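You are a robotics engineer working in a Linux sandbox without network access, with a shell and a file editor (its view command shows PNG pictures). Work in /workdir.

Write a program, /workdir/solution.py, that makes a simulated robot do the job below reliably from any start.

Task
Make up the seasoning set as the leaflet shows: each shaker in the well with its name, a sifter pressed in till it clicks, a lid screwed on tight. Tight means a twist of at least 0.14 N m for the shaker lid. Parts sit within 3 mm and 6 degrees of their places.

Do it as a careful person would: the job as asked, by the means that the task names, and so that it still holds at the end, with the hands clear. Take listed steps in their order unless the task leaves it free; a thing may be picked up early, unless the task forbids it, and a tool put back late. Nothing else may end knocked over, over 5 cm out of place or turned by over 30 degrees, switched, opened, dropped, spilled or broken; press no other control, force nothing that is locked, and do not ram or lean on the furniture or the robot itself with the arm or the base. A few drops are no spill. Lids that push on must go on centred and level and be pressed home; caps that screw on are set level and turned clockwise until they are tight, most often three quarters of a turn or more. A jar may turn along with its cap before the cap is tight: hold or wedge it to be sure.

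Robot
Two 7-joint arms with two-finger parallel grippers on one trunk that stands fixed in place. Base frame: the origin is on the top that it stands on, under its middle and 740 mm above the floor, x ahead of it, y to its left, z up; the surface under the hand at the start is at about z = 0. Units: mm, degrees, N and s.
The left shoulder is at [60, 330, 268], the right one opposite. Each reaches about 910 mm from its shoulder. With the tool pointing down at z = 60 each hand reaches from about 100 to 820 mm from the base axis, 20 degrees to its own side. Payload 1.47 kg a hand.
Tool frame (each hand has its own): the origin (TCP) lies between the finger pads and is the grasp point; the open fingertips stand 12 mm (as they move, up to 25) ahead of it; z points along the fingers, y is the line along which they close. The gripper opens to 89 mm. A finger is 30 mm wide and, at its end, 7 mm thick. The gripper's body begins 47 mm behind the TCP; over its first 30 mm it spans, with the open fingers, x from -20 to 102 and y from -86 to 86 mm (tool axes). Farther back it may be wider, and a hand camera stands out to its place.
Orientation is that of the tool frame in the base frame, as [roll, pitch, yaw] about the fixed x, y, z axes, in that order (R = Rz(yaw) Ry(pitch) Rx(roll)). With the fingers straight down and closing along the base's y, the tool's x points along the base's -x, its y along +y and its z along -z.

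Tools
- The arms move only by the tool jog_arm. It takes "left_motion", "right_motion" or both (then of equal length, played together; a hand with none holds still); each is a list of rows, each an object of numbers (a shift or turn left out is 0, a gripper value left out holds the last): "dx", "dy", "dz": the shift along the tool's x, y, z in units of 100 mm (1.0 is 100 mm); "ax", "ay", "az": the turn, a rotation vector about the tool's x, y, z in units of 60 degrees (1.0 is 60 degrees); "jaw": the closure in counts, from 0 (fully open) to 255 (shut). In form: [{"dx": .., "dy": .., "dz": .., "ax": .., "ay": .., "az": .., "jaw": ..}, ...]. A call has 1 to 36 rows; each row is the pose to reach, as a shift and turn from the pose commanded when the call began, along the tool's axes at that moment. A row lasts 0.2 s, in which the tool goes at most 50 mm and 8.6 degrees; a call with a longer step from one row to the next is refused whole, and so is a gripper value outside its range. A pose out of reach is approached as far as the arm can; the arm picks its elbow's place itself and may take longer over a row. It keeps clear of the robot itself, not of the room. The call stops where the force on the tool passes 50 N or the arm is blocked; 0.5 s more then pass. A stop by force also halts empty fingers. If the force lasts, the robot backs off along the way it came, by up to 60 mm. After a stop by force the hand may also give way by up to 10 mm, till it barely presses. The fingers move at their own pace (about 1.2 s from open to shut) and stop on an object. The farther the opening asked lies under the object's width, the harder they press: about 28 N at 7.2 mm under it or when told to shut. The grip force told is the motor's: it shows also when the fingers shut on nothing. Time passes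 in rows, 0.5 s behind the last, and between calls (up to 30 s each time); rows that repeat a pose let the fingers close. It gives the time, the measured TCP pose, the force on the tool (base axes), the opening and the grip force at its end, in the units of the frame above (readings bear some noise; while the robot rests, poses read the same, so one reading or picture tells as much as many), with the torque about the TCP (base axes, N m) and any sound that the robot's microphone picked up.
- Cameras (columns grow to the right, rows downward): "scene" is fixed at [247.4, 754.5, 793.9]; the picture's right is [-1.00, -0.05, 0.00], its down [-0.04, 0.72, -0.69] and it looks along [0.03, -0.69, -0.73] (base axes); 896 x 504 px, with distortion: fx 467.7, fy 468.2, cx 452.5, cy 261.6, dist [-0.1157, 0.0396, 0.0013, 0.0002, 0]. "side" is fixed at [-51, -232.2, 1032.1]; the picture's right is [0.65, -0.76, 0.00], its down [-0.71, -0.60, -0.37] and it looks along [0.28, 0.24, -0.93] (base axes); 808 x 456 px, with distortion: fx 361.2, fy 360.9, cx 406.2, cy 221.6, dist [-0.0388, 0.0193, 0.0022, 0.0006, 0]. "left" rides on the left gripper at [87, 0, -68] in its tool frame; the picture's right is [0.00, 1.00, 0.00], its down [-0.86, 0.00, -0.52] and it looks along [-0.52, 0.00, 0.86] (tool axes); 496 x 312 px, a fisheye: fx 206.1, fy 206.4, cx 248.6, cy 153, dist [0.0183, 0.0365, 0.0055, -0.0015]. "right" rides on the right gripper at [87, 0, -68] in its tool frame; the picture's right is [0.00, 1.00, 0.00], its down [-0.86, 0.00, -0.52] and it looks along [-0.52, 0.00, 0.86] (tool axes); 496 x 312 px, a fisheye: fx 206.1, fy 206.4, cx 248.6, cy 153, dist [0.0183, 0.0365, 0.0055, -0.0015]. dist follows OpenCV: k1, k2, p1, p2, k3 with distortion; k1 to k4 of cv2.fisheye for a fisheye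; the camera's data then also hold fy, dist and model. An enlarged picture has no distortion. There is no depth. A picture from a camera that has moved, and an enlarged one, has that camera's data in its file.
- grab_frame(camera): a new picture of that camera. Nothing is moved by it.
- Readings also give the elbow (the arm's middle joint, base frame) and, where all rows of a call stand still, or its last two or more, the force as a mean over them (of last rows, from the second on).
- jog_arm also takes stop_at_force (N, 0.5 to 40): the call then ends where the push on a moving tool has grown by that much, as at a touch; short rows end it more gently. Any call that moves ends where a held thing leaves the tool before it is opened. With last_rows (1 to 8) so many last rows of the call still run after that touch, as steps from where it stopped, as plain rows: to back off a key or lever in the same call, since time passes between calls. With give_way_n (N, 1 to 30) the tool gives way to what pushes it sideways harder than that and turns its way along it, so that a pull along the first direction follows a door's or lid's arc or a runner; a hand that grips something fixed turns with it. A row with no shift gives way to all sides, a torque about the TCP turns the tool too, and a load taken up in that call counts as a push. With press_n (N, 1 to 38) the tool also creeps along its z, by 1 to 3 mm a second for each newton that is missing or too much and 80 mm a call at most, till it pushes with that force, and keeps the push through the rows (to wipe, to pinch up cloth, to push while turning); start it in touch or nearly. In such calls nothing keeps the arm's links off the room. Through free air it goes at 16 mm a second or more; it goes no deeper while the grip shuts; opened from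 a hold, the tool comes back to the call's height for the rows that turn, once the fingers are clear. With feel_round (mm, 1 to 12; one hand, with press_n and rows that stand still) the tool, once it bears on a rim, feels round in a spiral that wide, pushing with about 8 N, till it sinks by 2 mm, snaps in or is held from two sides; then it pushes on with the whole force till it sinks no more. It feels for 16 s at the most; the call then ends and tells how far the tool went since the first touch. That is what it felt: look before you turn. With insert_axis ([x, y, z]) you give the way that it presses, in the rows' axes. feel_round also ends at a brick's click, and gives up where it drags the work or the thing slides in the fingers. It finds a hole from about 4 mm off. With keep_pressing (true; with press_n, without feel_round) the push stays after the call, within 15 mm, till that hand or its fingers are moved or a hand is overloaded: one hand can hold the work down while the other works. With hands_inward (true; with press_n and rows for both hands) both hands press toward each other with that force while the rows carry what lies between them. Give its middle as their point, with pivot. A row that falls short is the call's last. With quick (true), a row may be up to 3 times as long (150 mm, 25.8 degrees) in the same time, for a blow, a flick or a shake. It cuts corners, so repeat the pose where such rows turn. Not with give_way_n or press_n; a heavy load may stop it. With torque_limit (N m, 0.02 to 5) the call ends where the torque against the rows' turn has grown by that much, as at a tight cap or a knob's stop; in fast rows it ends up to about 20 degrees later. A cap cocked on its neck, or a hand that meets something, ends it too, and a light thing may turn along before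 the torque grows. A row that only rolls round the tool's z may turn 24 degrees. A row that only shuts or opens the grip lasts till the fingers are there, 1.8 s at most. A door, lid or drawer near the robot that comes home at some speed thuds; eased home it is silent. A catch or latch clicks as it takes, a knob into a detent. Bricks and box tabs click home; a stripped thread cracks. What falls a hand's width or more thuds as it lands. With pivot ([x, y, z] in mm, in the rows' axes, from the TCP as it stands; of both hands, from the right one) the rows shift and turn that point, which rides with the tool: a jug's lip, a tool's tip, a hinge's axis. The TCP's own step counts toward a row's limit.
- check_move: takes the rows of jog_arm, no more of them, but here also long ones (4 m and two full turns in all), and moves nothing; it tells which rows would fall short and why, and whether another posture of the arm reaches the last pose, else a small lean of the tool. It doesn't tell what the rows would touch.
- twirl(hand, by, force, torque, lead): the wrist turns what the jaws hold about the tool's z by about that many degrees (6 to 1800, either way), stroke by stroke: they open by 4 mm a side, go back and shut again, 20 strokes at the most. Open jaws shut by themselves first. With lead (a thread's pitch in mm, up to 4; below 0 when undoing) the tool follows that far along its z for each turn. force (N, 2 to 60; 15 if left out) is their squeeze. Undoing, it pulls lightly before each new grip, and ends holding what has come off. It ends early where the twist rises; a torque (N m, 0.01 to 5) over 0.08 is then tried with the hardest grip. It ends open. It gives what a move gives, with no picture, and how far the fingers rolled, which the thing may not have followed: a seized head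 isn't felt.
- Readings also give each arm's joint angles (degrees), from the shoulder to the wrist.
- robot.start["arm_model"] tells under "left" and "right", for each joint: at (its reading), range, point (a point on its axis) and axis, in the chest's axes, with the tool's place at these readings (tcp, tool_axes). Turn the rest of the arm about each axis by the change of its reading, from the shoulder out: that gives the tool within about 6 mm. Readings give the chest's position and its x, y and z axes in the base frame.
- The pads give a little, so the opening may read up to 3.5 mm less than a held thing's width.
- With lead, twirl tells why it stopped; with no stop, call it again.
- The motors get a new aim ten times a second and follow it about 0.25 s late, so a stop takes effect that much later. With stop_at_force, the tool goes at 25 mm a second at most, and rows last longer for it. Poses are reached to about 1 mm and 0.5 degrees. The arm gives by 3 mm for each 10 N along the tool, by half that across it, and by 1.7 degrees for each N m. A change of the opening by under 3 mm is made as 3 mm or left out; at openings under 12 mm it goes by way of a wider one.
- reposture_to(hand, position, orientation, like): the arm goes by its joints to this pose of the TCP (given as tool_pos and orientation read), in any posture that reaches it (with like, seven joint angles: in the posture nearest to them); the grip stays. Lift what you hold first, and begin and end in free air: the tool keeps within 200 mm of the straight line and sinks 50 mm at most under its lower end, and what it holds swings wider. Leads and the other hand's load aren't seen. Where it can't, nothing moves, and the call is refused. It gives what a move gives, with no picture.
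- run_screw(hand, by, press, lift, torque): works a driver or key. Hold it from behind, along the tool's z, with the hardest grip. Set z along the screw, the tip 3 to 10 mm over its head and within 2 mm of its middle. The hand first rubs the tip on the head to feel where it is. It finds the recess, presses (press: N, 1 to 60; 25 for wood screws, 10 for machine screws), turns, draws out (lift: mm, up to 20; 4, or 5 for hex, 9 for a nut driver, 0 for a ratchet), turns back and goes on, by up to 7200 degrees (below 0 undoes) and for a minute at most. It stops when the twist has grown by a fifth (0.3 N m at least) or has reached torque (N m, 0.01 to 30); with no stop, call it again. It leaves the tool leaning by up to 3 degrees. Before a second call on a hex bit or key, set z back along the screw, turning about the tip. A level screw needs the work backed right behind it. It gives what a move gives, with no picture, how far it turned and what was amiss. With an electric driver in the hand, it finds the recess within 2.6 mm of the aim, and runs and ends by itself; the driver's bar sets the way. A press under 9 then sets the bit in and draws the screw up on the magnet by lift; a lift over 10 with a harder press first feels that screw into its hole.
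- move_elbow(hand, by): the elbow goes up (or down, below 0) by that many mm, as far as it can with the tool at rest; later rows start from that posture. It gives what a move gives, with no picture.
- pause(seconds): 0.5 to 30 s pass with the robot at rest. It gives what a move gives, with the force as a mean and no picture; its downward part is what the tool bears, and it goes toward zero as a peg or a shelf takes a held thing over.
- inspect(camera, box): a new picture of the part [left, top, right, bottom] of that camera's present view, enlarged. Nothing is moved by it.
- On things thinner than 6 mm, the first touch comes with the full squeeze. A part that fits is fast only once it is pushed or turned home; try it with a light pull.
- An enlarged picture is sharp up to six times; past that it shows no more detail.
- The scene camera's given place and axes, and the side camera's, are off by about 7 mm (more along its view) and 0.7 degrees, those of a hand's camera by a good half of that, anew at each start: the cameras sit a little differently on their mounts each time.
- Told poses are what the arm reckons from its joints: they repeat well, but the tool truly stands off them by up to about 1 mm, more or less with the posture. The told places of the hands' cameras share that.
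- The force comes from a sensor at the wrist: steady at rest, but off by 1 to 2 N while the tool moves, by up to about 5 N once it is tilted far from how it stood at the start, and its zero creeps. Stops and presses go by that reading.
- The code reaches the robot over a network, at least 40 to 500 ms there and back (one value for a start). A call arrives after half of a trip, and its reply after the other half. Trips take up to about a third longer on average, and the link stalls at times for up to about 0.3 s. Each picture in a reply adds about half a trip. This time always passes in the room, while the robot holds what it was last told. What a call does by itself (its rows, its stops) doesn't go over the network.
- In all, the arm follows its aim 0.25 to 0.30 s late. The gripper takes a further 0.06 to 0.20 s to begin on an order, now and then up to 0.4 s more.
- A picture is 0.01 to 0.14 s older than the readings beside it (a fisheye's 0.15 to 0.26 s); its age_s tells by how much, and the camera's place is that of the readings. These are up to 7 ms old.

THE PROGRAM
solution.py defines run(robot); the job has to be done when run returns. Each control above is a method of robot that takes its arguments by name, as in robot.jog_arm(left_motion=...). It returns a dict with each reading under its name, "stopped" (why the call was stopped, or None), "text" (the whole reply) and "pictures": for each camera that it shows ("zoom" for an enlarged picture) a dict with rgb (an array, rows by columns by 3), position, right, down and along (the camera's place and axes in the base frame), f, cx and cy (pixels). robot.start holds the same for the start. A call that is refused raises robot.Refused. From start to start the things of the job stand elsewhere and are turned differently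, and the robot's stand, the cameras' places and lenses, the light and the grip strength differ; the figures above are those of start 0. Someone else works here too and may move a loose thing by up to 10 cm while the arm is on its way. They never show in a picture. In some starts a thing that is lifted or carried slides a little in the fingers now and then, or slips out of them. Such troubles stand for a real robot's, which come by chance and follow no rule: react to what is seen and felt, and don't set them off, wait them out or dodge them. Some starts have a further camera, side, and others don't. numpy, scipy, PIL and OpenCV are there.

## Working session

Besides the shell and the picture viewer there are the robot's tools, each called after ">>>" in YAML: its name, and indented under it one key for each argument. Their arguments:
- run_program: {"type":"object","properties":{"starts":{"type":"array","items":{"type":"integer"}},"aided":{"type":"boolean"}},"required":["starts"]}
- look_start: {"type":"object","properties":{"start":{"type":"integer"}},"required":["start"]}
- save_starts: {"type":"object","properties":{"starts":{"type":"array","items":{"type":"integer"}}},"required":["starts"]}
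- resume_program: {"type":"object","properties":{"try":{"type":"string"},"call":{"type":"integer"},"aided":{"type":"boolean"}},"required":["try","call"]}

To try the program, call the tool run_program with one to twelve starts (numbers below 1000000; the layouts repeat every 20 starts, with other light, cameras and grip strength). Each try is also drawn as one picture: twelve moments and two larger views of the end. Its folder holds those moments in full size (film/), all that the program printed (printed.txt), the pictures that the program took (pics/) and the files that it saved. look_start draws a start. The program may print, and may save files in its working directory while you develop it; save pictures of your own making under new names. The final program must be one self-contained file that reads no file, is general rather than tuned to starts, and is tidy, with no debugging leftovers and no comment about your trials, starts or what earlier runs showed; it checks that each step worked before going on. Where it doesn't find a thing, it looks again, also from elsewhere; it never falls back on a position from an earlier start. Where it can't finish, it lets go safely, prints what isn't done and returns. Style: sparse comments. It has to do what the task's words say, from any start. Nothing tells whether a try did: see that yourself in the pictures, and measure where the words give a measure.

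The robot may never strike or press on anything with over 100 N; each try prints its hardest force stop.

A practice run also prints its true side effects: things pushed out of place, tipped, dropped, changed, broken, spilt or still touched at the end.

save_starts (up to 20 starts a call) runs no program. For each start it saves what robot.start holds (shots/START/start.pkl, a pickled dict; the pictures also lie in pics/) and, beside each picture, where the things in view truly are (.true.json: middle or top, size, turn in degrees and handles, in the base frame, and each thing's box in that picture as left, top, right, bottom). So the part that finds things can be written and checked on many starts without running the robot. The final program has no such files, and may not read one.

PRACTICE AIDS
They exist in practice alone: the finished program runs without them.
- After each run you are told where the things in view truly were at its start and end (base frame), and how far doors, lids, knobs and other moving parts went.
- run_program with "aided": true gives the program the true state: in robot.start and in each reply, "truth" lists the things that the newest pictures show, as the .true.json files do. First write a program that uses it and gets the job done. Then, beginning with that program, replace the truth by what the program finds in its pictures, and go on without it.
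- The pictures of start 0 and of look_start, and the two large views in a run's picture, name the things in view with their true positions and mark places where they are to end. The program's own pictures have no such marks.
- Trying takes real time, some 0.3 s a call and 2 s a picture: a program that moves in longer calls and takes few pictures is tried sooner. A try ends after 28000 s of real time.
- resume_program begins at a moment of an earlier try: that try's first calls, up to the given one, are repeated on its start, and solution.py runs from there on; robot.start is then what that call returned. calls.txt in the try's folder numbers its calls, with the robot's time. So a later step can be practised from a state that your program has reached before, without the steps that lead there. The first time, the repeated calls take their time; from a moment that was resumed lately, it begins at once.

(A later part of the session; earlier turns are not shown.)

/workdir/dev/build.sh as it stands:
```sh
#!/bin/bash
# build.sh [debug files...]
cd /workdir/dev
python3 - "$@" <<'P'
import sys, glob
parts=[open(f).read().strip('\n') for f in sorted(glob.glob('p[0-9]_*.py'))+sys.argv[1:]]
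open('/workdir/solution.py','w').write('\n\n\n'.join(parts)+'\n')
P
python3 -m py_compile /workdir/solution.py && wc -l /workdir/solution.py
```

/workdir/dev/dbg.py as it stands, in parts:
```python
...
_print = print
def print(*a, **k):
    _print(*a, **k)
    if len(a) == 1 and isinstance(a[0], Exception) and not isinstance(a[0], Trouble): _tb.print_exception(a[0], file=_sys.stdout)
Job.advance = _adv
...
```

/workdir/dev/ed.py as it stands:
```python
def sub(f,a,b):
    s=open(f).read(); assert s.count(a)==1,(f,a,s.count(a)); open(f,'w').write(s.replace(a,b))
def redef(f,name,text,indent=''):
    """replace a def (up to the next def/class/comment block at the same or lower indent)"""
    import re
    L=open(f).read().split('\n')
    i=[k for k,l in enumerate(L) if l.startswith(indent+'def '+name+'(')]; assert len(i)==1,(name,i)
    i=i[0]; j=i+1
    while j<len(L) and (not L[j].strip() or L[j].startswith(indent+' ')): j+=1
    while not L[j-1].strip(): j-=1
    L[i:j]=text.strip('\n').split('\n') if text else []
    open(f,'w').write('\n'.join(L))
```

>>> run_program:
  starts: [300,301,302,303,304,305,306,307,308,309]

```text
start 300: the program ran to its end; ended at 1246 s after 674 calls; force stops 0; side effects: none; picture: runs/028_start300/film.png
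truly, at the start (base frame, mm): seasoning block middle [307.0, 78.0, 15.0], turned -95.0 degrees; garlic shaker middle [321.0, 443.0, 46.0], turned -81.0 degrees; paprika shaker middle [258.0, 425.0, 46.0], turned 78.0 degrees; basil shaker middle [447.0, 426.0, 21.0], turned 38.0 degrees; pepper shaker middle [262.0, 288.0, 46.0], turned 1.0 degrees; sifter middle [253.0, -143.0, 16.0], turned 90.0 degrees; sifter middle [126.0, -240.0, 6.0], turned 17.0 degrees; sifter middle [353.0, -119.0, 16.0], turned 60.0 degrees; sifter middle [313.0, -207.0, 16.0], turned 110.0 degrees; shaker lid middle [220.0, -321.0, 16.0], turned -10.0 degrees; shaker lid middle [298.0, -274.0, 20.0], turned 167.0 degrees; shaker lid middle [428.0, -275.0, 20.0], turned 159.0 degrees; shaker lid middle [424.0, -142.0, 20.0], turned -61.0 degrees; lid board middle [325.0, -215.0, 5.0], turned -90.0 degrees; seasoning set leaflet middle [562.0, 199.0, 133.0], turned -90.0 degrees; basil plant middle [625.0, -511.0, 125.0], turned -90.0 degrees
truly, at the end (base frame, mm): seasoning block middle [307.0, 78.0, 15.0], turned -95.0 degrees; garlic shaker middle [330.0, 189.0, 46.0], turned -95.0 degrees; paprika shaker middle [323.0, 114.0, 46.0], turned 87.0 degrees; basil shaker middle [316.0, 40.0, 46.0], turned 86.0 degrees; pepper shaker middle [309.0, -35.0, 46.0], turned -6.0 degrees; sifter middle [323.0, 114.0, 81.0], turned 57.0 degrees; sifter middle [309.0, -35.0, 81.0], turned -111.0 degrees; sifter middle [330.0, 189.0, 81.0], turned 87.0 degrees; sifter middle [316.0, 40.0, 81.0], turned 11.0 degrees; shaker lid middle [309.0, -35.0, 80.0], turned 136.0 degrees; shaker lid middle [316.0, 40.0, 80.0], turned 97.0 degrees; shaker lid middle [330.0, 189.0, 80.0], turned 116.0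 degrees; shaker lid middle [323.0, 114.0, 80.0], turned 35.0 degrees; lid board middle [325.0, -215.0, 5.0], turned -90.0 degrees; shaker board middle [310.0, 374.0, 5.0], turned -87.0 degrees; basil plant middle [625.0, -511.0, 125.0], turned -90.0 degrees

start 301: the program ran to its end; ended at 1316 s after 718 calls; force stops 0; side effects: none; picture: runs/028_start301/film.png
truly, at the start (base frame, mm): seasoning block middle [261.0, 155.0, 15.0], turned -97.0 degrees; garlic shaker middle [341.0, 502.0, 46.0], turned -113.0 degrees; paprika shaker middle [276.0, 481.0, 46.0], turned 95.0 degrees; basil shaker middle [397.0, 396.0, 21.0], turned -76.0 degrees; pepper shaker middle [277.0, 359.0, 46.0], turned 16.0 degrees; sifter middle [203.0, -93.0, 16.0], turned 90.0 degrees; sifter middle [42.0, -217.0, 6.0], turned -22.0 degrees; sifter middle [299.0, -104.0, 16.0], turned 85.0 degrees; sifter middle [275.0, -165.0, 16.0], turned 90.0 degrees; shaker lid middle [207.0, -261.0, 20.0], turned -29.0 degrees; shaker lid middle [304.0, -264.0, 20.0], turned -179.0 degrees; shaker lid middle [377.0, -55.0, 16.0], turned 34.0 degrees; shaker lid middle [372.0, -192.0, 20.0], turned 44.0 degrees; seasoning set leaflet middle [527.0, 160.0, 133.0], turned -90.0 degrees; lid board middle [275.0, -165.0, 5.0], turned -90.0 degrees; shaker board middle [256.0, 433.0, 5.0], turned -87.0 degrees
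truly, at the end (base frame, mm): seasoning block middle [261.0, 155.0, 15.0], turned -97.0 degrees; garlic shaker middle [287.0, 265.0, 46.0], turned -98.0 degrees; paprika shaker middle [278.0, 190.0, 46.0], turned -98.0 degrees; basil shaker middle [268.0, 116.0, 46.0], turned -96.0 degrees; pepper shaker middle [259.0, 41.0, 46.0], turned -8.0 degrees; sifter middle [278.0, 190.0, 81.0], turned -83.0 degrees; sifter middle [259.0, 41.0, 81.0], turned 127.0 degrees; sifter middle [287.0, 265.0, 81.0], turned 54.0 degrees; sifter middle [268.0, 116.0, 81.0], turned -139.0 degrees; shaker lid middle [259.0, 41.0, 80.0], turned 167.0 degrees; shaker lid middle [268.0, 116.0, 80.0], turned 60.0 degrees; shaker lid middle [287.0, 265.0, 80.0], turned -25.0 degrees; shaker lid middle [278.0, 190.0, 80.0], turned -40.0 degrees; basil plant middle [575.0, -461.0, 125.0], turned -90.0 degrees; shaker board middle [256.0, 433.0, 5.0], turned -87.0 degrees; lid board middle [275.0, -165.0, 5.0], turned -90.0 degrees
reposture_to was refused: it found no way there; nothing moved
reposture_to was refused: it found no way there; nothing moved
reposture_to was refused: it found no way there; nothing moved
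reposture_to was refused: it found no way there; nothing moved

start 302: the program ran to its end; ended at 1377 s after 715 calls; force stops 0; side effects: none; picture: runs/028_start302/film.png
truly, at the start (base frame, mm): seasoning block middle [309.0, 91.0, 15.0], turned -92.0 degrees; garlic shaker middle [374.0, 415.0, 46.0], turned -160.0 degrees; paprika shaker middle [312.0, 413.0, 46.0], turned 12.0 degrees; basil shaker middle [394.0, 328.0, 46.0], turned 31.0 degrees; pepper shaker middle [296.0, 346.0, 46.0], turned -156.0 degrees; sifter middle [180.0, -50.0, 6.0], turned -84.0 degrees; sifter middle [253.0, -215.0, 16.0], turned 90.0 degrees; sifter middle [389.0, -200.0, 16.0], turned -33.0 degrees; sifter middle [317.0, -252.0, 16.0], turned 105.0 degrees; shaker lid middle [238.0, -273.0, 20.0], turned 154.0 degrees; shaker lid middle [321.0, -318.0, 20.0], turned -105.0 degrees; shaker lid middle [398.0, -108.0, 20.0], turned -128.0 degrees; shaker lid middle [406.0, -299.0, 20.0], turned 167.0 degrees; seasoning set leaflet middle [581.0, 173.0, 133.0], turned -79.0 degrees; lid board middle [325.0, -215.0, 5.0], turned -90.0 degrees; shaker board middle [303.0, 376.0, 5.0], turned -82.0 degrees
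truly, at the end (base frame, mm): seasoning block middle [310.0, 91.0, 15.0], turned -92.0 degrees; garlic shaker middle [326.0, 203.0, 46.0], turned 177.0 degrees; paprika shaker middle [323.0, 128.0, 46.0], turned 89.0 degrees; basil shaker middle [320.0, 54.0, 46.0], turned -91.0 degrees; pepper shaker middle [317.0, -22.0, 46.0], turned -2.0 degrees; sifter middle [326.0, 203.0, 81.0], turned -123.0 degrees; sifter middle [317.0, -22.0, 81.0], turned -152.0 degrees; sifter middle [323.0, 128.0, 81.0], turned 14.0 degrees; sifter middle [320.0, 54.0, 81.0], turned -43.0 degrees; shaker lid middle [317.0, -22.0, 80.0], turned -58.0 degrees; shaker lid middle [323.0, 128.0, 80.0], turned -25.0 degrees; shaker lid middle [326.0, 203.0, 80.0], turned 111.0 degrees; shaker lid middle [320.0, 54.0, 80.0], turned 42.0 degrees; lid board middle [325.0, -215.0, 5.0], turned -90.0 degrees; shaker board middle [303.0, 376.0, 5.0], turned -82.0 degrees; basil plant middle [625.0, -511.0, 125.0], turned -90.0 degrees
the garlic hangs by its neck
the garlic has slipped out of the fingers
the fingers did not get round the sifter
the sifter is not where it was thought to be
the sifter has slipped out of the fingers
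the sifter did not go in

start 303: the program ran to its end; ended at 1070 s after 623 calls; force stops 0; side effects: none; picture: runs/028_start303/film.png
truly, at the start (base frame, mm): seasoning block middle [300.0, 103.0, 15.0], turned -84.0 degrees; garlic shaker middle [366.0, 472.0, 46.0], turned -106.0 degrees; paprika shaker middle [274.0, 426.0, 46.0], turned -98.0 degrees; basil shaker middle [347.0, 311.0, 46.0], turned 79.0 degrees; pepper shaker middle [255.0, 356.0, 46.0], turned 1.0 degrees; sifter middle [255.0, -143.0, 16.0], turned 90.0 degrees; sifter middle [254.0, -215.0, 16.0], turned 90.0 degrees; sifter middle [345.0, -126.0, 16.0], turned 1.0 degrees; sifter middle [366.0, -231.0, 16.0], turned -3.0 degrees; shaker lid middle [193.0, -274.0, 10.0], turned -157.0 degrees; shaker lid middle [326.0, -287.0, 20.0], turned 90.0 degrees; shaker lid middle [401.0, -169.0, 20.0], turned -166.0 degrees; shaker lid middle [408.0, -309.0, 20.0], turned 178.0 degrees; seasoning set leaflet middle [568.0, 84.0, 133.0], turned -87.0 degrees; lid board middle [326.0, -215.0, 5.0], turned -90.0 degrees; shaker board middle [320.0, 380.0, 5.0], turned -90.0 degrees
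truly, at the end (base frame, mm): seasoning block middle [300.0, 103.0, 15.0], turned -84.0 degrees; garlic shaker middle [301.0, 216.0, 46.0], turned 7.0 degrees; paprika shaker middle [309.0, 141.0, 46.0], turned -173.0 degrees; basil shaker middle [316.0, 67.0, 46.0], turned 95.0 degrees; pepper shaker middle [323.0, -8.0, 46.0], turned -84.0 degrees; sifter middle [309.0, 141.0, 81.0], turned 82.0 degrees; sifter middle [323.0, -8.0, 81.0], turned -99.0 degrees; sifter middle [301.0, 216.0, 81.0], turned -158.0 degrees; sifter middle [316.0, 67.0, 81.0], turned 155.0 degrees; shaker lid middle [323.0, -8.0, 80.0], turned 33.0 degrees; shaker lid middle [309.0, 141.0, 80.0], turned 7.0 degrees; shaker lid middle [301.0, 216.0, 80.0], turned -172.0 degrees; shaker lid middle [316.0, 67.0, 80.0], turned 59.0 degrees; lid board middle [326.0, -215.0, 5.0], turned -90.0 degrees; shaker board middle [320.0, 380.0, 5.0], turned -90.0 degrees; basil plant middle [625.0, -511.0, 125.0], turned -90.0 degrees
the right arm finds no way to [328. -58. 163.]
the right arm finds no way to [328. -58. 163.]
the right arm finds no way to [328. -58. 163.]
the right arm finds no way to [328. -58. 163.]
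a shaker's label is not readable
the fingers did not get round the lid
the lid is not where it was thought to be

start 304: the program ran to its end; ended at 1323 s after 623 calls; force stops 0; side effects: none; picture: runs/028_start304/film.png
truly, at the start (base frame, mm): seasoning block middle [316.0, 106.0, 15.0], turned -99.0 degrees; garlic shaker middle [343.0, 458.0, 46.0], turned -159.0 degrees; paprika shaker middle [285.0, 407.0, 46.0], turned -98.0 degrees; basil shaker middle [369.0, 349.0, 46.0], turned -81.0 degrees; pepper shaker middle [278.0, 340.0, 46.0], turned -88.0 degrees; sifter middle [253.0, -143.0, 16.0], turned 90.0 degrees; sifter middle [253.0, -215.0, 16.0], turned 90.0 degrees; sifter middle [327.0, -110.0, 16.0], turned 94.0 degrees; sifter middle [404.0, -315.0, 16.0], turned -115.0 degrees; shaker lid middle [197.0, -297.0, 15.0], turned 43.0 degrees; shaker lid middle [325.0, -287.0, 20.0], turned 90.0 degrees; shaker lid middle [434.0, -120.0, 18.0], turned 172.0 degrees; shaker lid middle [320.0, -215.0, 20.0], turned -65.0 degrees; seasoning set leaflet middle [574.0, 157.0, 133.0], turned -101.0 degrees; lid board middle [325.0, -215.0, 5.0], turned -90.0 degrees; shaker board middle [319.0, 390.0, 5.0], turned -84.0 degrees
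truly, at the end (base frame, mm): seasoning block middle [316.0, 106.0, 15.0], turned -99.0 degrees; garlic shaker middle [345.0, 216.0, 46.0], turned 170.0 degrees; paprika shaker middle [334.0, 141.0, 46.0], turned -8.0 degrees; basil shaker middle [322.0, 67.0, 46.0], turned -97.0 degrees; pepper shaker middle [310.0, -7.0, 46.0], turned -99.0 degrees; sifter middle [334.0, 141.0, 81.0], turned 8.0 degrees; sifter middle [310.0, -7.0, 81.0], turned 52.0 degrees; sifter middle [345.0, 216.0, 81.0], turned 155.0 degrees; sifter middle [322.0, 67.0, 81.0], turned -7.0 degrees; shaker lid middle [310.0, -7.0, 80.0], turned -34.0 degrees; shaker lid middle [334.0, 141.0, 80.0], turned -52.0 degrees; shaker lid middle [322.0, 67.0, 80.0], turned -33.0 degrees; shaker lid middle [345.0, 216.0, 80.0], turned -14.0 degrees; lid board middle [325.0, -215.0, 5.0], turned -90.0 degrees; shaker board middle [319.0, 390.0, 5.0], turned -84.0 degrees; basil plant middle [625.0, -511.0, 125.0], turned -90.0 degrees
the fingers did not get round the sifter
the sifter is not where it was thought to be

start 305: the program ran to its end; ended at 1140 s after 646 calls; force stops 0; side effects: none; picture: runs/028_start305/film.png
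truly, at the start (base frame, mm): seasoning block middle [323.0, 192.0, 15.0], turned -92.0 degrees; garlic shaker middle [367.0, 576.0, 46.0], turned 110.0 degrees; paprika shaker middle [284.0, 526.0, 46.0], turned 76.0 degrees; basil shaker middle [363.0, 438.0, 46.0], turned -89.0 degrees; pepper shaker middle [294.0, 459.0, 46.0], turned 118.0 degrees; sifter middle [218.0, 73.0, 6.0], turned -38.0 degrees; sifter middle [114.0, -216.0, 6.0], turned -176.0 degrees; sifter middle [427.0, -169.0, 16.0], turned -169.0 degrees; sifter middle [325.0, -33.0, 16.0], turned -71.0 degrees; shaker lid middle [257.0, -156.0, 20.0], turned -89.0 degrees; shaker lid middle [319.0, -218.0, 20.0], turned 161.0 degrees; shaker lid middle [430.0, 0.0, 16.0], turned 170.0 degrees; shaker lid middle [397.0, -115.0, 20.0], turned 90.0 degrees; lid board middle [325.0, -115.0, 5.0], turned -90.0 degrees; seasoning set leaflet middle [567.0, 260.0, 133.0], turned -86.0 degrees; shaker board middle [319.0, 486.0, 5.0], turned -92.0 degrees
truly, at the end (base frame, mm): seasoning block middle [323.0, 192.0, 15.0], turned -92.0 degrees; garlic shaker middle [339.0, 304.0, 46.0], turned 180.0 degrees; paprika shaker middle [336.0, 229.0, 46.0], turned -3.0 degrees; basil shaker middle [334.0, 154.0, 46.0], turned -91.0 degrees; pepper shaker middle [331.0, 80.0, 46.0], turned -93.0 degrees; sifter middle [336.0, 229.0, 81.0], turned 132.0 degrees; sifter middle [331.0, 80.0, 81.0], turned 42.0 degrees; sifter middle [334.0, 154.0, 81.0], turned -137.0 degrees; sifter middle [339.0, 304.0, 81.0], turned 46.0 degrees; shaker lid middle [336.0, 229.0, 80.0], turned 88.0 degrees; shaker lid middle [334.0, 154.0, 80.0], turned 25.0 degrees; shaker lid middle [339.0, 304.0, 80.0], turned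 117.0 degrees; shaker lid middle [331.0, 80.0, 80.0], turned -170.0 degrees; shaker board middle [319.0, 486.0, 5.0], turned -92.0 degrees; basil plant middle [625.0, -411.0, 125.0], turned -90.0 degrees; lid board middle [325.0, -115.0, 5.0], turned -90.0 degrees

start 306: the program ran to its end; ended at 1245 s after 677 calls; force stops 0; side effects: none; picture: runs/028_start306/film.png
truly, at the start (base frame, mm): seasoning block middle [272.0, 144.0, 15.0], turned -88.0 degrees; garlic shaker middle [290.0, 456.0, 46.0], turned -41.0 degrees; paprika shaker middle [202.0, 472.0, 46.0], turned 25.0 degrees; basil shaker middle [318.0, 351.0, 46.0], turned -140.0 degrees; pepper shaker middle [224.0, 384.0, 46.0], turned -94.0 degrees; sifter middle [203.0, -93.0, 16.0], turned 90.0 degrees; sifter middle [203.0, -165.0, 16.0], turned 90.0 degrees; sifter middle [377.0, -59.0, 16.0], turned -107.0 degrees; sifter middle [363.0, -269.0, 16.0], turned 142.0 degrees; shaker lid middle [109.0, -228.0, 10.0], turned 170.0 degrees; shaker lid middle [269.0, -176.0, 20.0], turned 178.0 degrees; shaker lid middle [230.0, -282.0, 17.0], turned -48.0 degrees; shaker lid middle [313.0, -71.0, 20.0], turned 34.0 degrees; seasoning set leaflet middle [523.0, 128.0, 133.0], turned -88.0 degrees; lid board middle [275.0, -165.0, 5.0], turned -90.0 degrees; shaker board middle [270.0, 430.0, 5.0], turned -90.0 degrees
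truly, at the end (base frame, mm): seasoning block middle [272.0, 144.0, 15.0], turned -88.0 degrees; garlic shaker middle [280.0, 257.0, 46.0], turned 93.0 degrees; paprika shaker middle [282.0, 181.0, 46.0], turned -178.0 degrees; basil shaker middle [285.0, 107.0, 46.0], turned 2.0 degrees; pepper shaker middle [288.0, 32.0, 46.0], turned -89.0 degrees; sifter middle [282.0, 181.0, 81.0], turned 17.0 degrees; sifter middle [288.0, 32.0, 81.0], turned 43.0 degrees; sifter middle [280.0, 257.0, 81.0], turned -145.0 degrees; sifter middle [285.0, 107.0, 81.0], turned 122.0 degrees; shaker lid middle [288.0, 32.0, 80.0], turned 0.0 degrees; shaker lid middle [282.0, 181.0, 80.0], turned 2.0 degrees; shaker lid middle [285.0, 107.0, 80.0], turned -122.0 degrees; shaker lid middle [280.0, 257.0, 80.0], turned -115.0 degrees; basil plant middle [575.0, -461.0, 125.0], turned -90.0 degrees; shaker board middle [270.0, 430.0, 5.0], turned -90.0 degrees; lid board middle [275.0, -165.0, 5.0], turned -90.0 degrees
the fingers did not get round the sifter
the sifter is not where it was thought to be

start 307: the program ran to its end; ended at 1295 s after 761 calls; force stops 0; side effects: none; picture: runs/028_start307/film.png
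truly, at the start (base frame, mm): seasoning block middle [270.0, 127.0, 15.0], turned -86.0 degrees; garlic shaker middle [314.0, 575.0, 21.0], turned -166.0 degrees; paprika shaker middle [254.0, 449.0, 46.0], turned 38.0 degrees; basil shaker middle [361.0, 363.0, 46.0], turned -81.0 degrees; pepper shaker middle [269.0, 334.0, 46.0], turned -176.0 degrees; sifter middle [203.0, -93.0, 16.0], turned 90.0 degrees; sifter middle [53.0, -179.0, 6.0], turned 7.0 degrees; sifter middle [275.0, -104.0, 16.0], turned 46.0 degrees; sifter middle [314.0, -179.0, 16.0], turned -80.0 degrees; shaker lid middle [172.0, -271.0, 17.0], turned -163.0 degrees; shaker lid middle [244.0, -282.0, 18.0], turned 40.0 degrees; shaker lid middle [374.0, -132.0, 20.0], turned 108.0 degrees; shaker lid middle [337.0, -282.0, 17.0], turned -95.0 degrees; seasoning set leaflet middle [522.0, 256.0, 133.0], turned -92.0 degrees; lid board middle [275.0, -165.0, 5.0], turned -90.0 degrees; basil plant middle [575.0, -461.0, 125.0], turned -90.0 degrees
truly, at the end (base frame, mm): seasoning block middle [270.0, 127.0, 15.0], turned -86.0 degrees; garlic shaker middle [274.0, 240.0, 46.0], turned -176.0 degrees; paprika shaker middle [280.0, 166.0, 46.0], turned -175.0 degrees; basil shaker middle [285.0, 91.0, 46.0], turned -176.0 degrees; pepper shaker middle [290.0, 16.0, 46.0], turned -176.0 degrees; sifter middle [280.0, 166.0, 81.0], turned 110.0 degrees; sifter middle [290.0, 16.0, 81.0], turned -175.0 degrees; sifter middle [274.0, 240.0, 81.0], turned -131.0 degrees; sifter middle [285.0, 91.0, 81.0], turned 34.0 degrees; shaker lid middle [290.0, 16.0, 80.0], turned -133.0 degrees; shaker lid middle [285.0, 91.0, 80.0], turned -38.0 degrees; shaker lid middle [274.0, 240.0, 80.0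], turned -89.0 degrees; shaker lid middle [280.0, 166.0, 80.0], turned 158.0 degrees; basil plant middle [575.0, -461.0, 125.0], turned -90.0 degrees; shaker board middle [274.0, 424.0, 5.0], turned -86.0 degrees; lid board middle [275.0, -165.0, 5.0], turned -90.0 degrees
the lid has slipped out of the fingers
the lid has slipped out of the fingers
the lid has slipped out of the fingers

start 308: the program ran to its end; ended at 1231 s after 716 calls; force stops 0; side effects: none; picture: runs/028_start308/film.png
truly, at the start (base frame, mm): seasoning block middle [219.0, 202.0, 15.0], turned -87.0 degrees; garlic shaker middle [322.0, 554.0, 46.0], turned -58.0 degrees; paprika shaker middle [241.0, 523.0, 46.0], turned -4.0 degrees; basil shaker middle [259.0, 437.0, 46.0], turned -95.0 degrees; pepper shaker middle [171.0, 573.0, 46.0], turned 106.0 degrees; sifter middle [153.0, -43.0, 16.0], turned 90.0 degrees; sifter middle [153.0, -115.0, 16.0], turned 90.0 degrees; sifter middle [191.0, -169.0, 16.0], turned 14.0 degrees; sifter middle [225.0, -115.0, 16.0], turned 90.0 degrees; shaker lid middle [85.0, -215.0, 10.0], turned -155.0 degrees; shaker lid middle [345.0, -205.0, 16.0], turned 24.0 degrees; shaker lid middle [284.0, 3.0, 17.0], turned -174.0 degrees; shaker lid middle [184.0, -236.0, 16.0], turned -64.0 degrees; seasoning set leaflet middle [480.0, 274.0, 133.0], turned -84.0 degrees; lid board middle [225.0, -115.0, 5.0], turned -90.0 degrees; basil plant middle [525.0, -411.0, 125.0], turned -90.0 degrees
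truly, at the end (base frame, mm): seasoning block middle [219.0, 202.0, 15.0], turned -87.0 degrees; garlic shaker middle [225.0, 315.0, 46.0], turned 3.0 degrees; paprika shaker middle [229.0, 240.0, 46.0], turned 3.0 degrees; basil shaker middle [234.0, 165.0, 46.0], turned 93.0 degrees; pepper shaker middle [237.0, 90.0, 46.0], turned -85.0 degrees; sifter middle [234.0, 165.0, 81.0], turned -87.0 degrees; sifter middle [229.0, 240.0, 81.0], turned 94.0 degrees; sifter middle [237.0, 90.0, 81.0], turned -100.0 degrees; sifter middle [225.0, 315.0, 81.0], turned -42.0 degrees; shaker lid middle [237.0, 90.0, 80.0], turned 101.0 degrees; shaker lid middle [225.0, 315.0, 80.0], turned -31.0 degrees; shaker lid middle [229.0, 240.0, 80.0], turned -144.0 degrees; shaker lid middle [234.0, 165.0, 80.0], turned 19.0 degrees; basil plant middle [525.0, -411.0, 125.0], turned -90.0 degrees; shaker board middle [220.0, 489.0, 5.0], turned -98.0 degrees; seasoning set leaflet middle [480.0, 274.0, 133.0], turned -84.0 degrees
the garlic did not go in
the garlic did not go in

start 309: the program ran to its end; ended at 1218 s after 667 calls; force stops 0; side effects: none; picture: runs/028_start309/film.png
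truly, at the start (base frame, mm): seasoning block middle [264.0, 136.0, 15.0], turned -91.0 degrees; garlic shaker middle [344.0, 507.0, 46.0], turned -115.0 degrees; paprika shaker middle [208.0, 462.0, 46.0], turned 156.0 degrees; basil shaker middle [339.0, 370.0, 46.0], turned -124.0 degrees; pepper shaker middle [248.0, 360.0, 46.0], turned 162.0 degrees; sifter middle [203.0, -93.0, 16.0], turned 90.0 degrees; sifter middle [214.0, -202.0, 16.0], turned -141.0 degrees; sifter middle [336.0, -227.0, 16.0], turned -82.0 degrees; sifter middle [359.0, -152.0, 16.0], turned 94.0 degrees; shaker lid middle [161.0, -273.0, 15.0], turned -130.0 degrees; shaker lid middle [248.0, -273.0, 20.0], turned 69.0 degrees; shaker lid middle [342.0, -70.0, 20.0], turned -46.0 degrees; shaker lid middle [346.0, -285.0, 17.0], turned 91.0 degrees; seasoning set leaflet middle [510.0, 203.0, 133.0], turned -85.0 degrees; lid board middle [275.0, -165.0, 5.0], turned -90.0 degrees; basil plant middle [575.0, -461.0, 125.0], turned -90.0 degrees
truly, at the end (base frame, mm): seasoning block middle [264.0, 136.0, 15.0], turned -91.0 degrees; garlic shaker middle [279.0, 248.0, 46.0], turned -90.0 degrees; paprika shaker middle [277.0, 173.0, 46.0], turned -91.0 degrees; basil shaker middle [275.0, 98.0, 46.0], turned -180.0 degrees; pepper shaker middle [274.0, 23.0, 46.0], turned -179.0 degrees; sifter middle [279.0, 248.0, 81.0], turned -105.0 degrees; sifter middle [277.0, 173.0, 81.0], turned -1.0 degrees; sifter middle [274.0, 23.0, 81.0], turned -150.0 degrees; sifter middle [275.0, 98.0, 81.0], turned -14.0 degrees; shaker lid middle [274.0, 23.0, 80.0], turned 111.0 degrees; shaker lid middle [275.0, 98.0, 80.0], turned -89.0 degrees; shaker lid middle [279.0, 248.0, 80.0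], turned 154.0 degrees; shaker lid middle [277.0, 173.0, 80.0], turned 168.0 degrees; basil plant middle [575.0, -461.0, 125.0], turned -90.0 degrees; shaker board middle [267.0, 437.0, 5.0], turned -89.0 degrees; lid board middle [275.0, -165.0, 5.0], turned -90.0 degrees
```

View /workdir/runs/028_start303/film.png

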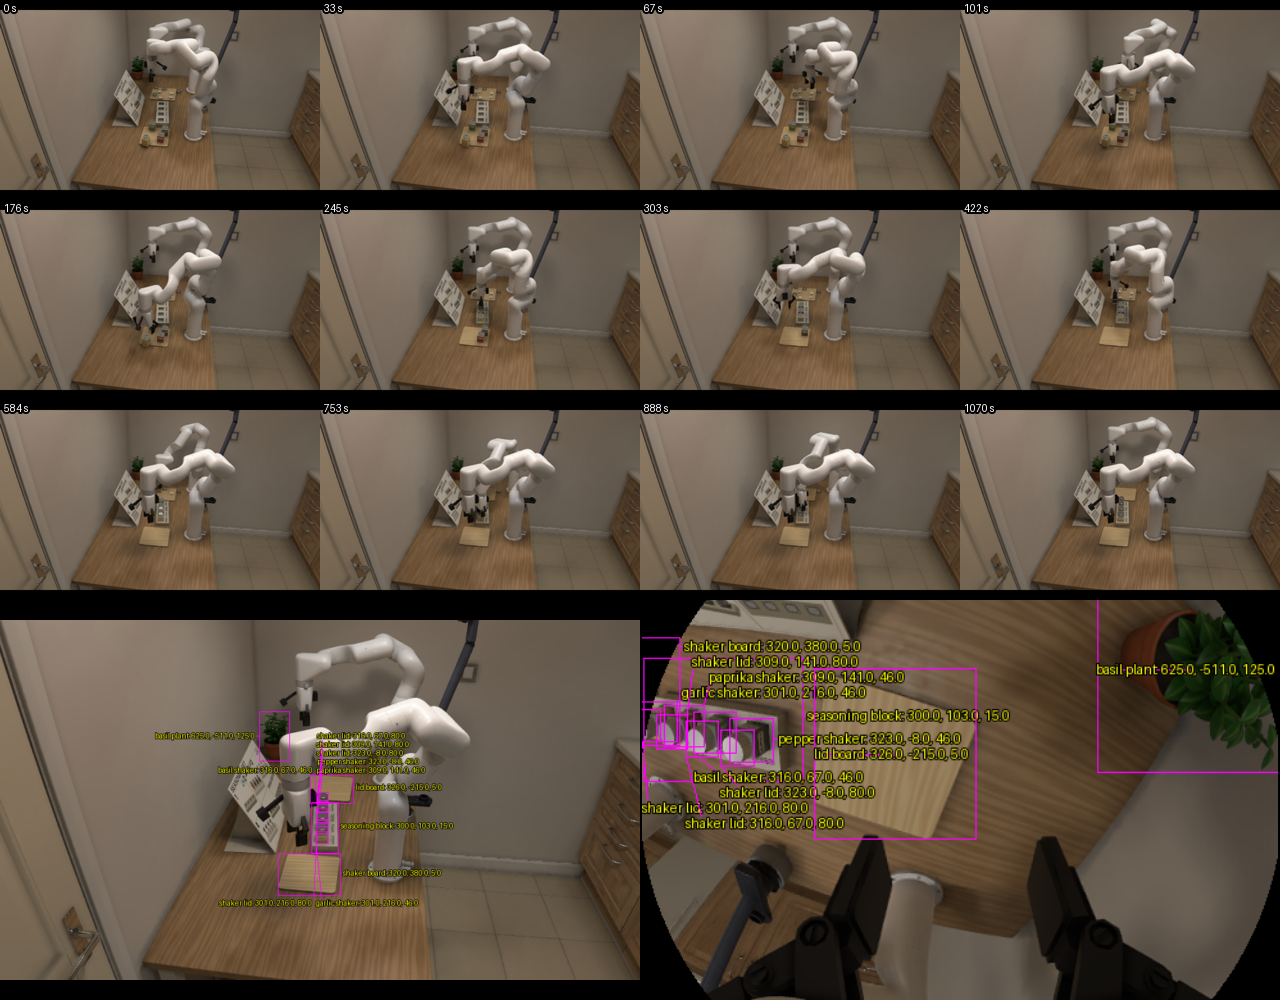

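```bash
cd /workdir/runs; cat 028_start303/printed.txt; sed -n '95,190p' 028_start303/calls.txt | cut -c1-170
```

```text
the right arm finds no way to [328. -58. 163.]
the right arm finds no way to [328. -58. 163.]
the right arm finds no way to [328. -58. 163.]
the right arm finds no way to [328. -58. 163.]
a shaker's label is not readable
the fingers did not get round the lid
the lid is not where it was thought to be
95 103.5 s reposture_to
96 105.5 s reposture_to
97 106.6 s pause
98 106.7 s inspect
99 109.4 s reposture_to
100 111.4 s reposture_to
101 112.5 s pause
102 112.6 s inspect
103 114.8 s reposture_to
104 115.8 s pause
105 115.9 s inspect
106 117.8 s reposture_to
107 119.4 s reposture_to
108 120.5 s reposture_to
109 121.6 s pause
110 121.7 s inspect
111 123.4 s reposture_to
112 124.5 s reposture_to
113 125.6 s pause
114 125.7 s inspect
115 157.6 s reposture_to
116 158.7 s reposture_to
117 159.9 s reposture_to
118 161.0 s reposture_to
119 162.1 s pause
120 163.3 s reposture_to
121 165.3 s reposture_to
122 166.4 s pause
123 166.4 s inspect
124 169.1 s reposture_to
125 170.2 s pause
126 170.2 s inspect
127 173.4 s reposture_to
128 175.9 s reposture_to
129 177.0 s pause
130 178.4 s jog_arm
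131 178.5 s inspect
132 181.6 s jog_arm
133 182.8 s jog_arm
134 184.8 s jog_arm
135 187.1 s jog_arm
136 188.4 s reposture_to
137 190.5 s reposture_to
138 192.8 s reposture_to
139 194.9 s reposture_to
140 195.9 s reposture_to
141 197.0 s pause
142 197.2 s inspect
143 197.5 s inspect
144 199.0 s jog_arm
145 200.8 s jog_arm
146 201.7 s jog_arm
147 205.8 s jog_arm
148 207.1 s jog_arm
149 208.7 s jog_arm
150 210.7 s reposture_to
151 212.6 s reposture_to
152 213.7 s pause
153 213.8 s inspect
154 216.4 s reposture_to
155 217.5 s pause
156 217.6 s inspect
157 220.1 s reposture_to
158 222.1 s reposture_to
159 223.2 s pause
160 224.4 s jog_arm
161 224.5 s inspect
162 227.6 s jog_arm
163 228.8 s jog_arm
164 230.8 s jog_arm
165 232.2 s jog_arm
166 233.5 s reposture_to
167 234.7 s reposture_to
168 236.1 s reposture_to
169 237.3 s reposture_to
170 238.4 s reposture_to
171 239.5 s pause
172 239.5 s inspect
173 240.0 s inspect
174 242.3 s jog_arm
175 244.2 s jog_arm
176 245.1 s jog_arm
177 246.0 s jog_arm
178 246.8 s jog_arm
179 247.7 s jog_arm
180 248.5 s jog_arm
181 252.6 s jog_arm
182 253.9 s jog_arm
183 255.5 s jog_arm
184 257.2 s reposture_to
185 258.6 s reposture_to
186 260.0 s reposture_to
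187 261.1 s pause
188 261.2 s inspect
189 263.6 s reposture_to
190 264.7 s pause
```

```bash
cd /workdir/dev; python3 - <<'E'
from ed import *
sub('dbg.py',"""def print(*a, **k):
    _print(*a, **k)
    if len(a) == 1 and isinstance(a[0], Exception) and not isinstance(a[0], Trouble): _tb.print_exception(a[0], file=_sys.stdout)""",
"""_OUT = open('dbg.txt', 'w', buffering=1)
def print(*a, **k):
    _print(*a, file=_OUT, **k)
    if len(a) == 1 and isinstance(a[0], Exception) or str(a[0]).startswith('not done'): _print(str(a[0])[:70])
    if len(a) == 1 and isinstance(a[0], Exception) and not isinstance(a[0], Trouble): _tb.print_exception(a[0], file=_OUT)""")
E
./build.sh dbg.py
```

```text
1797 /workdir/solution.py
```

>>> run_program:
  starts: [301,303,307,308]
  aided: true

```text
start 301: the program ran to its end; ended at 1139 s after 658 calls; force stops 0; side effects: none; picture: runs/029_start301/film.png
truly, at the start (base frame, mm): seasoning block middle [261.0, 155.0, 15.0], turned -97.0 degrees; garlic shaker middle [341.0, 502.0, 46.0], turned -113.0 degrees; paprika shaker middle [276.0, 481.0, 46.0], turned 95.0 degrees; basil shaker middle [397.0, 396.0, 21.0], turned -76.0 degrees; pepper shaker middle [277.0, 359.0, 46.0], turned 16.0 degrees; sifter middle [203.0, -93.0, 16.0], turned 90.0 degrees; sifter middle [42.0, -217.0, 6.0], turned -22.0 degrees; sifter middle [299.0, -104.0, 16.0], turned 85.0 degrees; sifter middle [275.0, -165.0, 16.0], turned 90.0 degrees; shaker lid middle [207.0, -261.0, 20.0], turned -29.0 degrees; shaker lid middle [304.0, -264.0, 20.0], turned -179.0 degrees; shaker lid middle [377.0, -55.0, 16.0], turned 34.0 degrees; shaker lid middle [372.0, -192.0, 20.0], turned 44.0 degrees; seasoning set leaflet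 middle [527.0, 160.0, 133.0], turned -90.0 degrees; lid board middle [275.0, -165.0, 5.0], turned -90.0 degrees; shaker board middle [256.0, 433.0, 5.0], turned -87.0 degrees
truly, at the end (base frame, mm): seasoning block middle [261.0, 155.0, 15.0], turned -97.0 degrees; garlic shaker middle [287.0, 265.0, 46.0], turned 84.0 degrees; paprika shaker middle [278.0, 190.0, 46.0], turned -97.0 degrees; basil shaker middle [268.0, 116.0, 46.0], turned -98.0 degrees; pepper shaker middle [258.0, 41.0, 46.0], turned -7.0 degrees; sifter middle [278.0, 190.0, 81.0], turned 98.0 degrees; sifter middle [258.0, 41.0, 81.0], turned -172.0 degrees; sifter middle [287.0, 265.0, 81.0], turned -111.0 degrees; sifter middle [268.0, 116.0, 81.0], turned -128.0 degrees; shaker lid middle [258.0, 41.0, 80.0], turned 133.0 degrees; shaker lid middle [268.0, 116.0, 80.0], turned 43.0 degrees; shaker lid middle [287.0, 265.0, 80.0], turned -17.0 degrees; shaker lid middle [278.0, 190.0, 80.0], turned -148.0 degrees; basil plant middle [575.0, -461.0, 125.0], turned -90.0 degrees; shaker board middle [256.0, 433.0, 5.0], turned -87.0 degrees; lid board middle [275.0, -165.0, 5.0], turned -90.0 degrees
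the sifter did not go in
the right arm finds no way to [-101. -254.  174.]

start 303: the program ran to its end; ended at 1081 s after 651 calls; force stops 0; side effects: none; picture: runs/029_start303/film.png
truly, at the start (base frame, mm): seasoning block middle [300.0, 103.0, 15.0], turned -84.0 degrees; garlic shaker middle [366.0, 472.0, 46.0], turned -106.0 degrees; paprika shaker middle [274.0, 426.0, 46.0], turned -98.0 degrees; basil shaker middle [347.0, 311.0, 46.0], turned 79.0 degrees; pepper shaker middle [255.0, 356.0, 46.0], turned 1.0 degrees; sifter middle [255.0, -143.0, 16.0], turned 90.0 degrees; sifter middle [254.0, -215.0, 16.0], turned 90.0 degrees; sifter middle [345.0, -126.0, 16.0], turned 1.0 degrees; sifter middle [366.0, -231.0, 16.0], turned -3.0 degrees; shaker lid middle [193.0, -274.0, 10.0], turned -157.0 degrees; shaker lid middle [326.0, -287.0, 20.0], turned 90.0 degrees; shaker lid middle [401.0, -169.0, 20.0], turned -166.0 degrees; shaker lid middle [408.0, -309.0, 20.0], turned 178.0 degrees; seasoning set leaflet middle [568.0, 84.0, 133.0], turned -87.0 degrees; lid board middle [326.0, -215.0, 5.0], turned -90.0 degrees; shaker board middle [320.0, 380.0, 5.0], turned -90.0 degrees
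truly, at the end (base frame, mm): seasoning block middle [300.0, 103.0, 15.0], turned -84.0 degrees; garlic shaker middle [301.0, 216.0, 46.0], turned -84.0 degrees; paprika shaker middle [309.0, 141.0, 46.0], turned -175.0 degrees; basil shaker middle [316.0, 67.0, 46.0], turned 5.0 degrees; pepper shaker middle [323.0, -8.0, 46.0], turned -175.0 degrees; sifter middle [309.0, 141.0, 81.0], turned -70.0 degrees; sifter middle [323.0, -8.0, 81.0], turned -71.0 degrees; sifter middle [301.0, 216.0, 81.0], turned -158.0 degrees; sifter middle [316.0, 67.0, 81.0], turned 156.0 degrees; shaker lid middle [323.0, -8.0, 80.0], turned 27.0 degrees; shaker lid middle [316.0, 67.0, 80.0], turned -133.0 degrees; shaker lid middle [301.0, 216.0, 80.0], turned -129.0 degrees; shaker lid middle [309.0, 141.0, 80.0], turned 108.0 degrees; lid board middle [326.0, -215.0, 5.0], turned -90.0 degrees; shaker board middle [320.0, 380.0, 5.0], turned -90.0 degrees; basil plant middle [625.0, -511.0, 125.0], turned -90.0 degrees
a shaker's label is not readable
a shaker's label is not readable
the sifter has slipped out of the fingers

start 307: the program ran to its end; ended at 1159 s after 694 calls; force stops 0; side effects: none; picture: runs/029_start307/film.png
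truly, at the start (base frame, mm): seasoning block middle [270.0, 127.0, 15.0], turned -86.0 degrees; garlic shaker middle [314.0, 575.0, 21.0], turned -166.0 degrees; paprika shaker middle [254.0, 449.0, 46.0], turned 38.0 degrees; basil shaker middle [361.0, 363.0, 46.0], turned -81.0 degrees; pepper shaker middle [269.0, 334.0, 46.0], turned -176.0 degrees; sifter middle [203.0, -93.0, 16.0], turned 90.0 degrees; sifter middle [53.0, -179.0, 6.0], turned 7.0 degrees; sifter middle [275.0, -104.0, 16.0], turned 46.0 degrees; sifter middle [314.0, -179.0, 16.0], turned -80.0 degrees; shaker lid middle [172.0, -271.0, 17.0], turned -163.0 degrees; shaker lid middle [244.0, -282.0, 18.0], turned 40.0 degrees; shaker lid middle [374.0, -132.0, 20.0], turned 108.0 degrees; shaker lid middle [337.0, -282.0, 17.0], turned -95.0 degrees; seasoning set leaflet middle [522.0, 256.0, 133.0], turned -92.0 degrees; lid board middle [275.0, -165.0, 5.0], turned -90.0 degrees; basil plant middle [575.0, -461.0, 125.0], turned -90.0 degrees
truly, at the end (base frame, mm): seasoning block middle [270.0, 127.0, 15.0], turned -86.0 degrees; garlic shaker middle [274.0, 240.0, 46.0], turned -87.0 degrees; paprika shaker middle [279.0, 165.0, 46.0], turned 95.0 degrees; basil shaker middle [285.0, 91.0, 46.0], turned 95.0 degrees; pepper shaker middle [290.0, 16.0, 46.0], turned -177.0 degrees; sifter middle [279.0, 165.0, 81.0], turned -10.0 degrees; sifter middle [290.0, 16.0, 81.0], turned 154.0 degrees; sifter middle [274.0, 240.0, 81.0], turned 48.0 degrees; sifter middle [285.0, 91.0, 81.0], turned -54.0 degrees; shaker lid middle [290.0, 16.0, 80.0], turned 113.0 degrees; shaker lid middle [285.0, 91.0, 80.0], turned -48.0 degrees; shaker lid middle [274.0, 240.0, 80.0], turned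 85.0 degrees; shaker lid middle [279.0, 165.0, 80.0], turned -62.0 degrees; basil plant middle [575.0, -461.0, 125.0], turned -90.0 degrees; shaker board middle [274.0, 424.0, 5.0], turned -86.0 degrees; lid board middle [275.0, -165.0, 5.0], turned -90.0 degrees

start 308: the program ran to its end; ended at 1306 s after 763 calls; force stops 0; side effects: none; picture: runs/029_start308/film.png
truly, at the start (base frame, mm): seasoning block middle [219.0, 202.0, 15.0], turned -87.0 degrees; garlic shaker middle [322.0, 554.0, 46.0], turned -58.0 degrees; paprika shaker middle [241.0, 523.0, 46.0], turned -4.0 degrees; basil shaker middle [259.0, 437.0, 46.0], turned -95.0 degrees; pepper shaker middle [171.0, 573.0, 46.0], turned 106.0 degrees; sifter middle [153.0, -43.0, 16.0], turned 90.0 degrees; sifter middle [153.0, -115.0, 16.0], turned 90.0 degrees; sifter middle [191.0, -169.0, 16.0], turned 14.0 degrees; sifter middle [225.0, -115.0, 16.0], turned 90.0 degrees; shaker lid middle [85.0, -215.0, 10.0], turned -155.0 degrees; shaker lid middle [345.0, -205.0, 16.0], turned 24.0 degrees; shaker lid middle [284.0, 3.0, 17.0], turned -174.0 degrees; shaker lid middle [184.0, -236.0, 16.0], turned -64.0 degrees; seasoning set leaflet middle [480.0, 274.0, 133.0], turned -84.0 degrees; lid board middle [225.0, -115.0, 5.0], turned -90.0 degrees; basil plant middle [525.0, -411.0, 125.0], turned -90.0 degrees
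truly, at the end (base frame, mm): seasoning block middle [219.0, 202.0, 15.0], turned -87.0 degrees; garlic shaker middle [225.0, 315.0, 46.0], turned -86.0 degrees; paprika shaker middle [230.0, 240.0, 46.0], turned -177.0 degrees; basil shaker middle [233.0, 165.0, 46.0], turned 92.0 degrees; pepper shaker middle [237.0, 91.0, 46.0], turned -87.0 degrees; sifter middle [233.0, 165.0, 81.0], turned -89.0 degrees; sifter middle [230.0, 240.0, 81.0], turned 93.0 degrees; sifter middle [237.0, 91.0, 81.0], turned -102.0 degrees; sifter middle [225.0, 315.0, 81.0], turned -42.0 degrees; shaker lid middle [237.0, 91.0, 80.0], turned 133.0 degrees; shaker lid middle [225.0, 315.0, 80.0], turned -173.0 degrees; shaker lid middle [230.0, 240.0, 80.0], turned -143.0 degrees; shaker lid middle [233.0, 165.0, 80.0], turned -5.0 degrees; basil plant middle [525.0, -411.0, 125.0], turned -90.0 degrees; shaker board middle [220.0, 489.0, 5.0], turned -98.0 degrees; seasoning set leaflet middle [480.0, 274.0, 133.0], turned -84.0 degrees
the paprika has been moved
the shaker is not where it was thought to be
```

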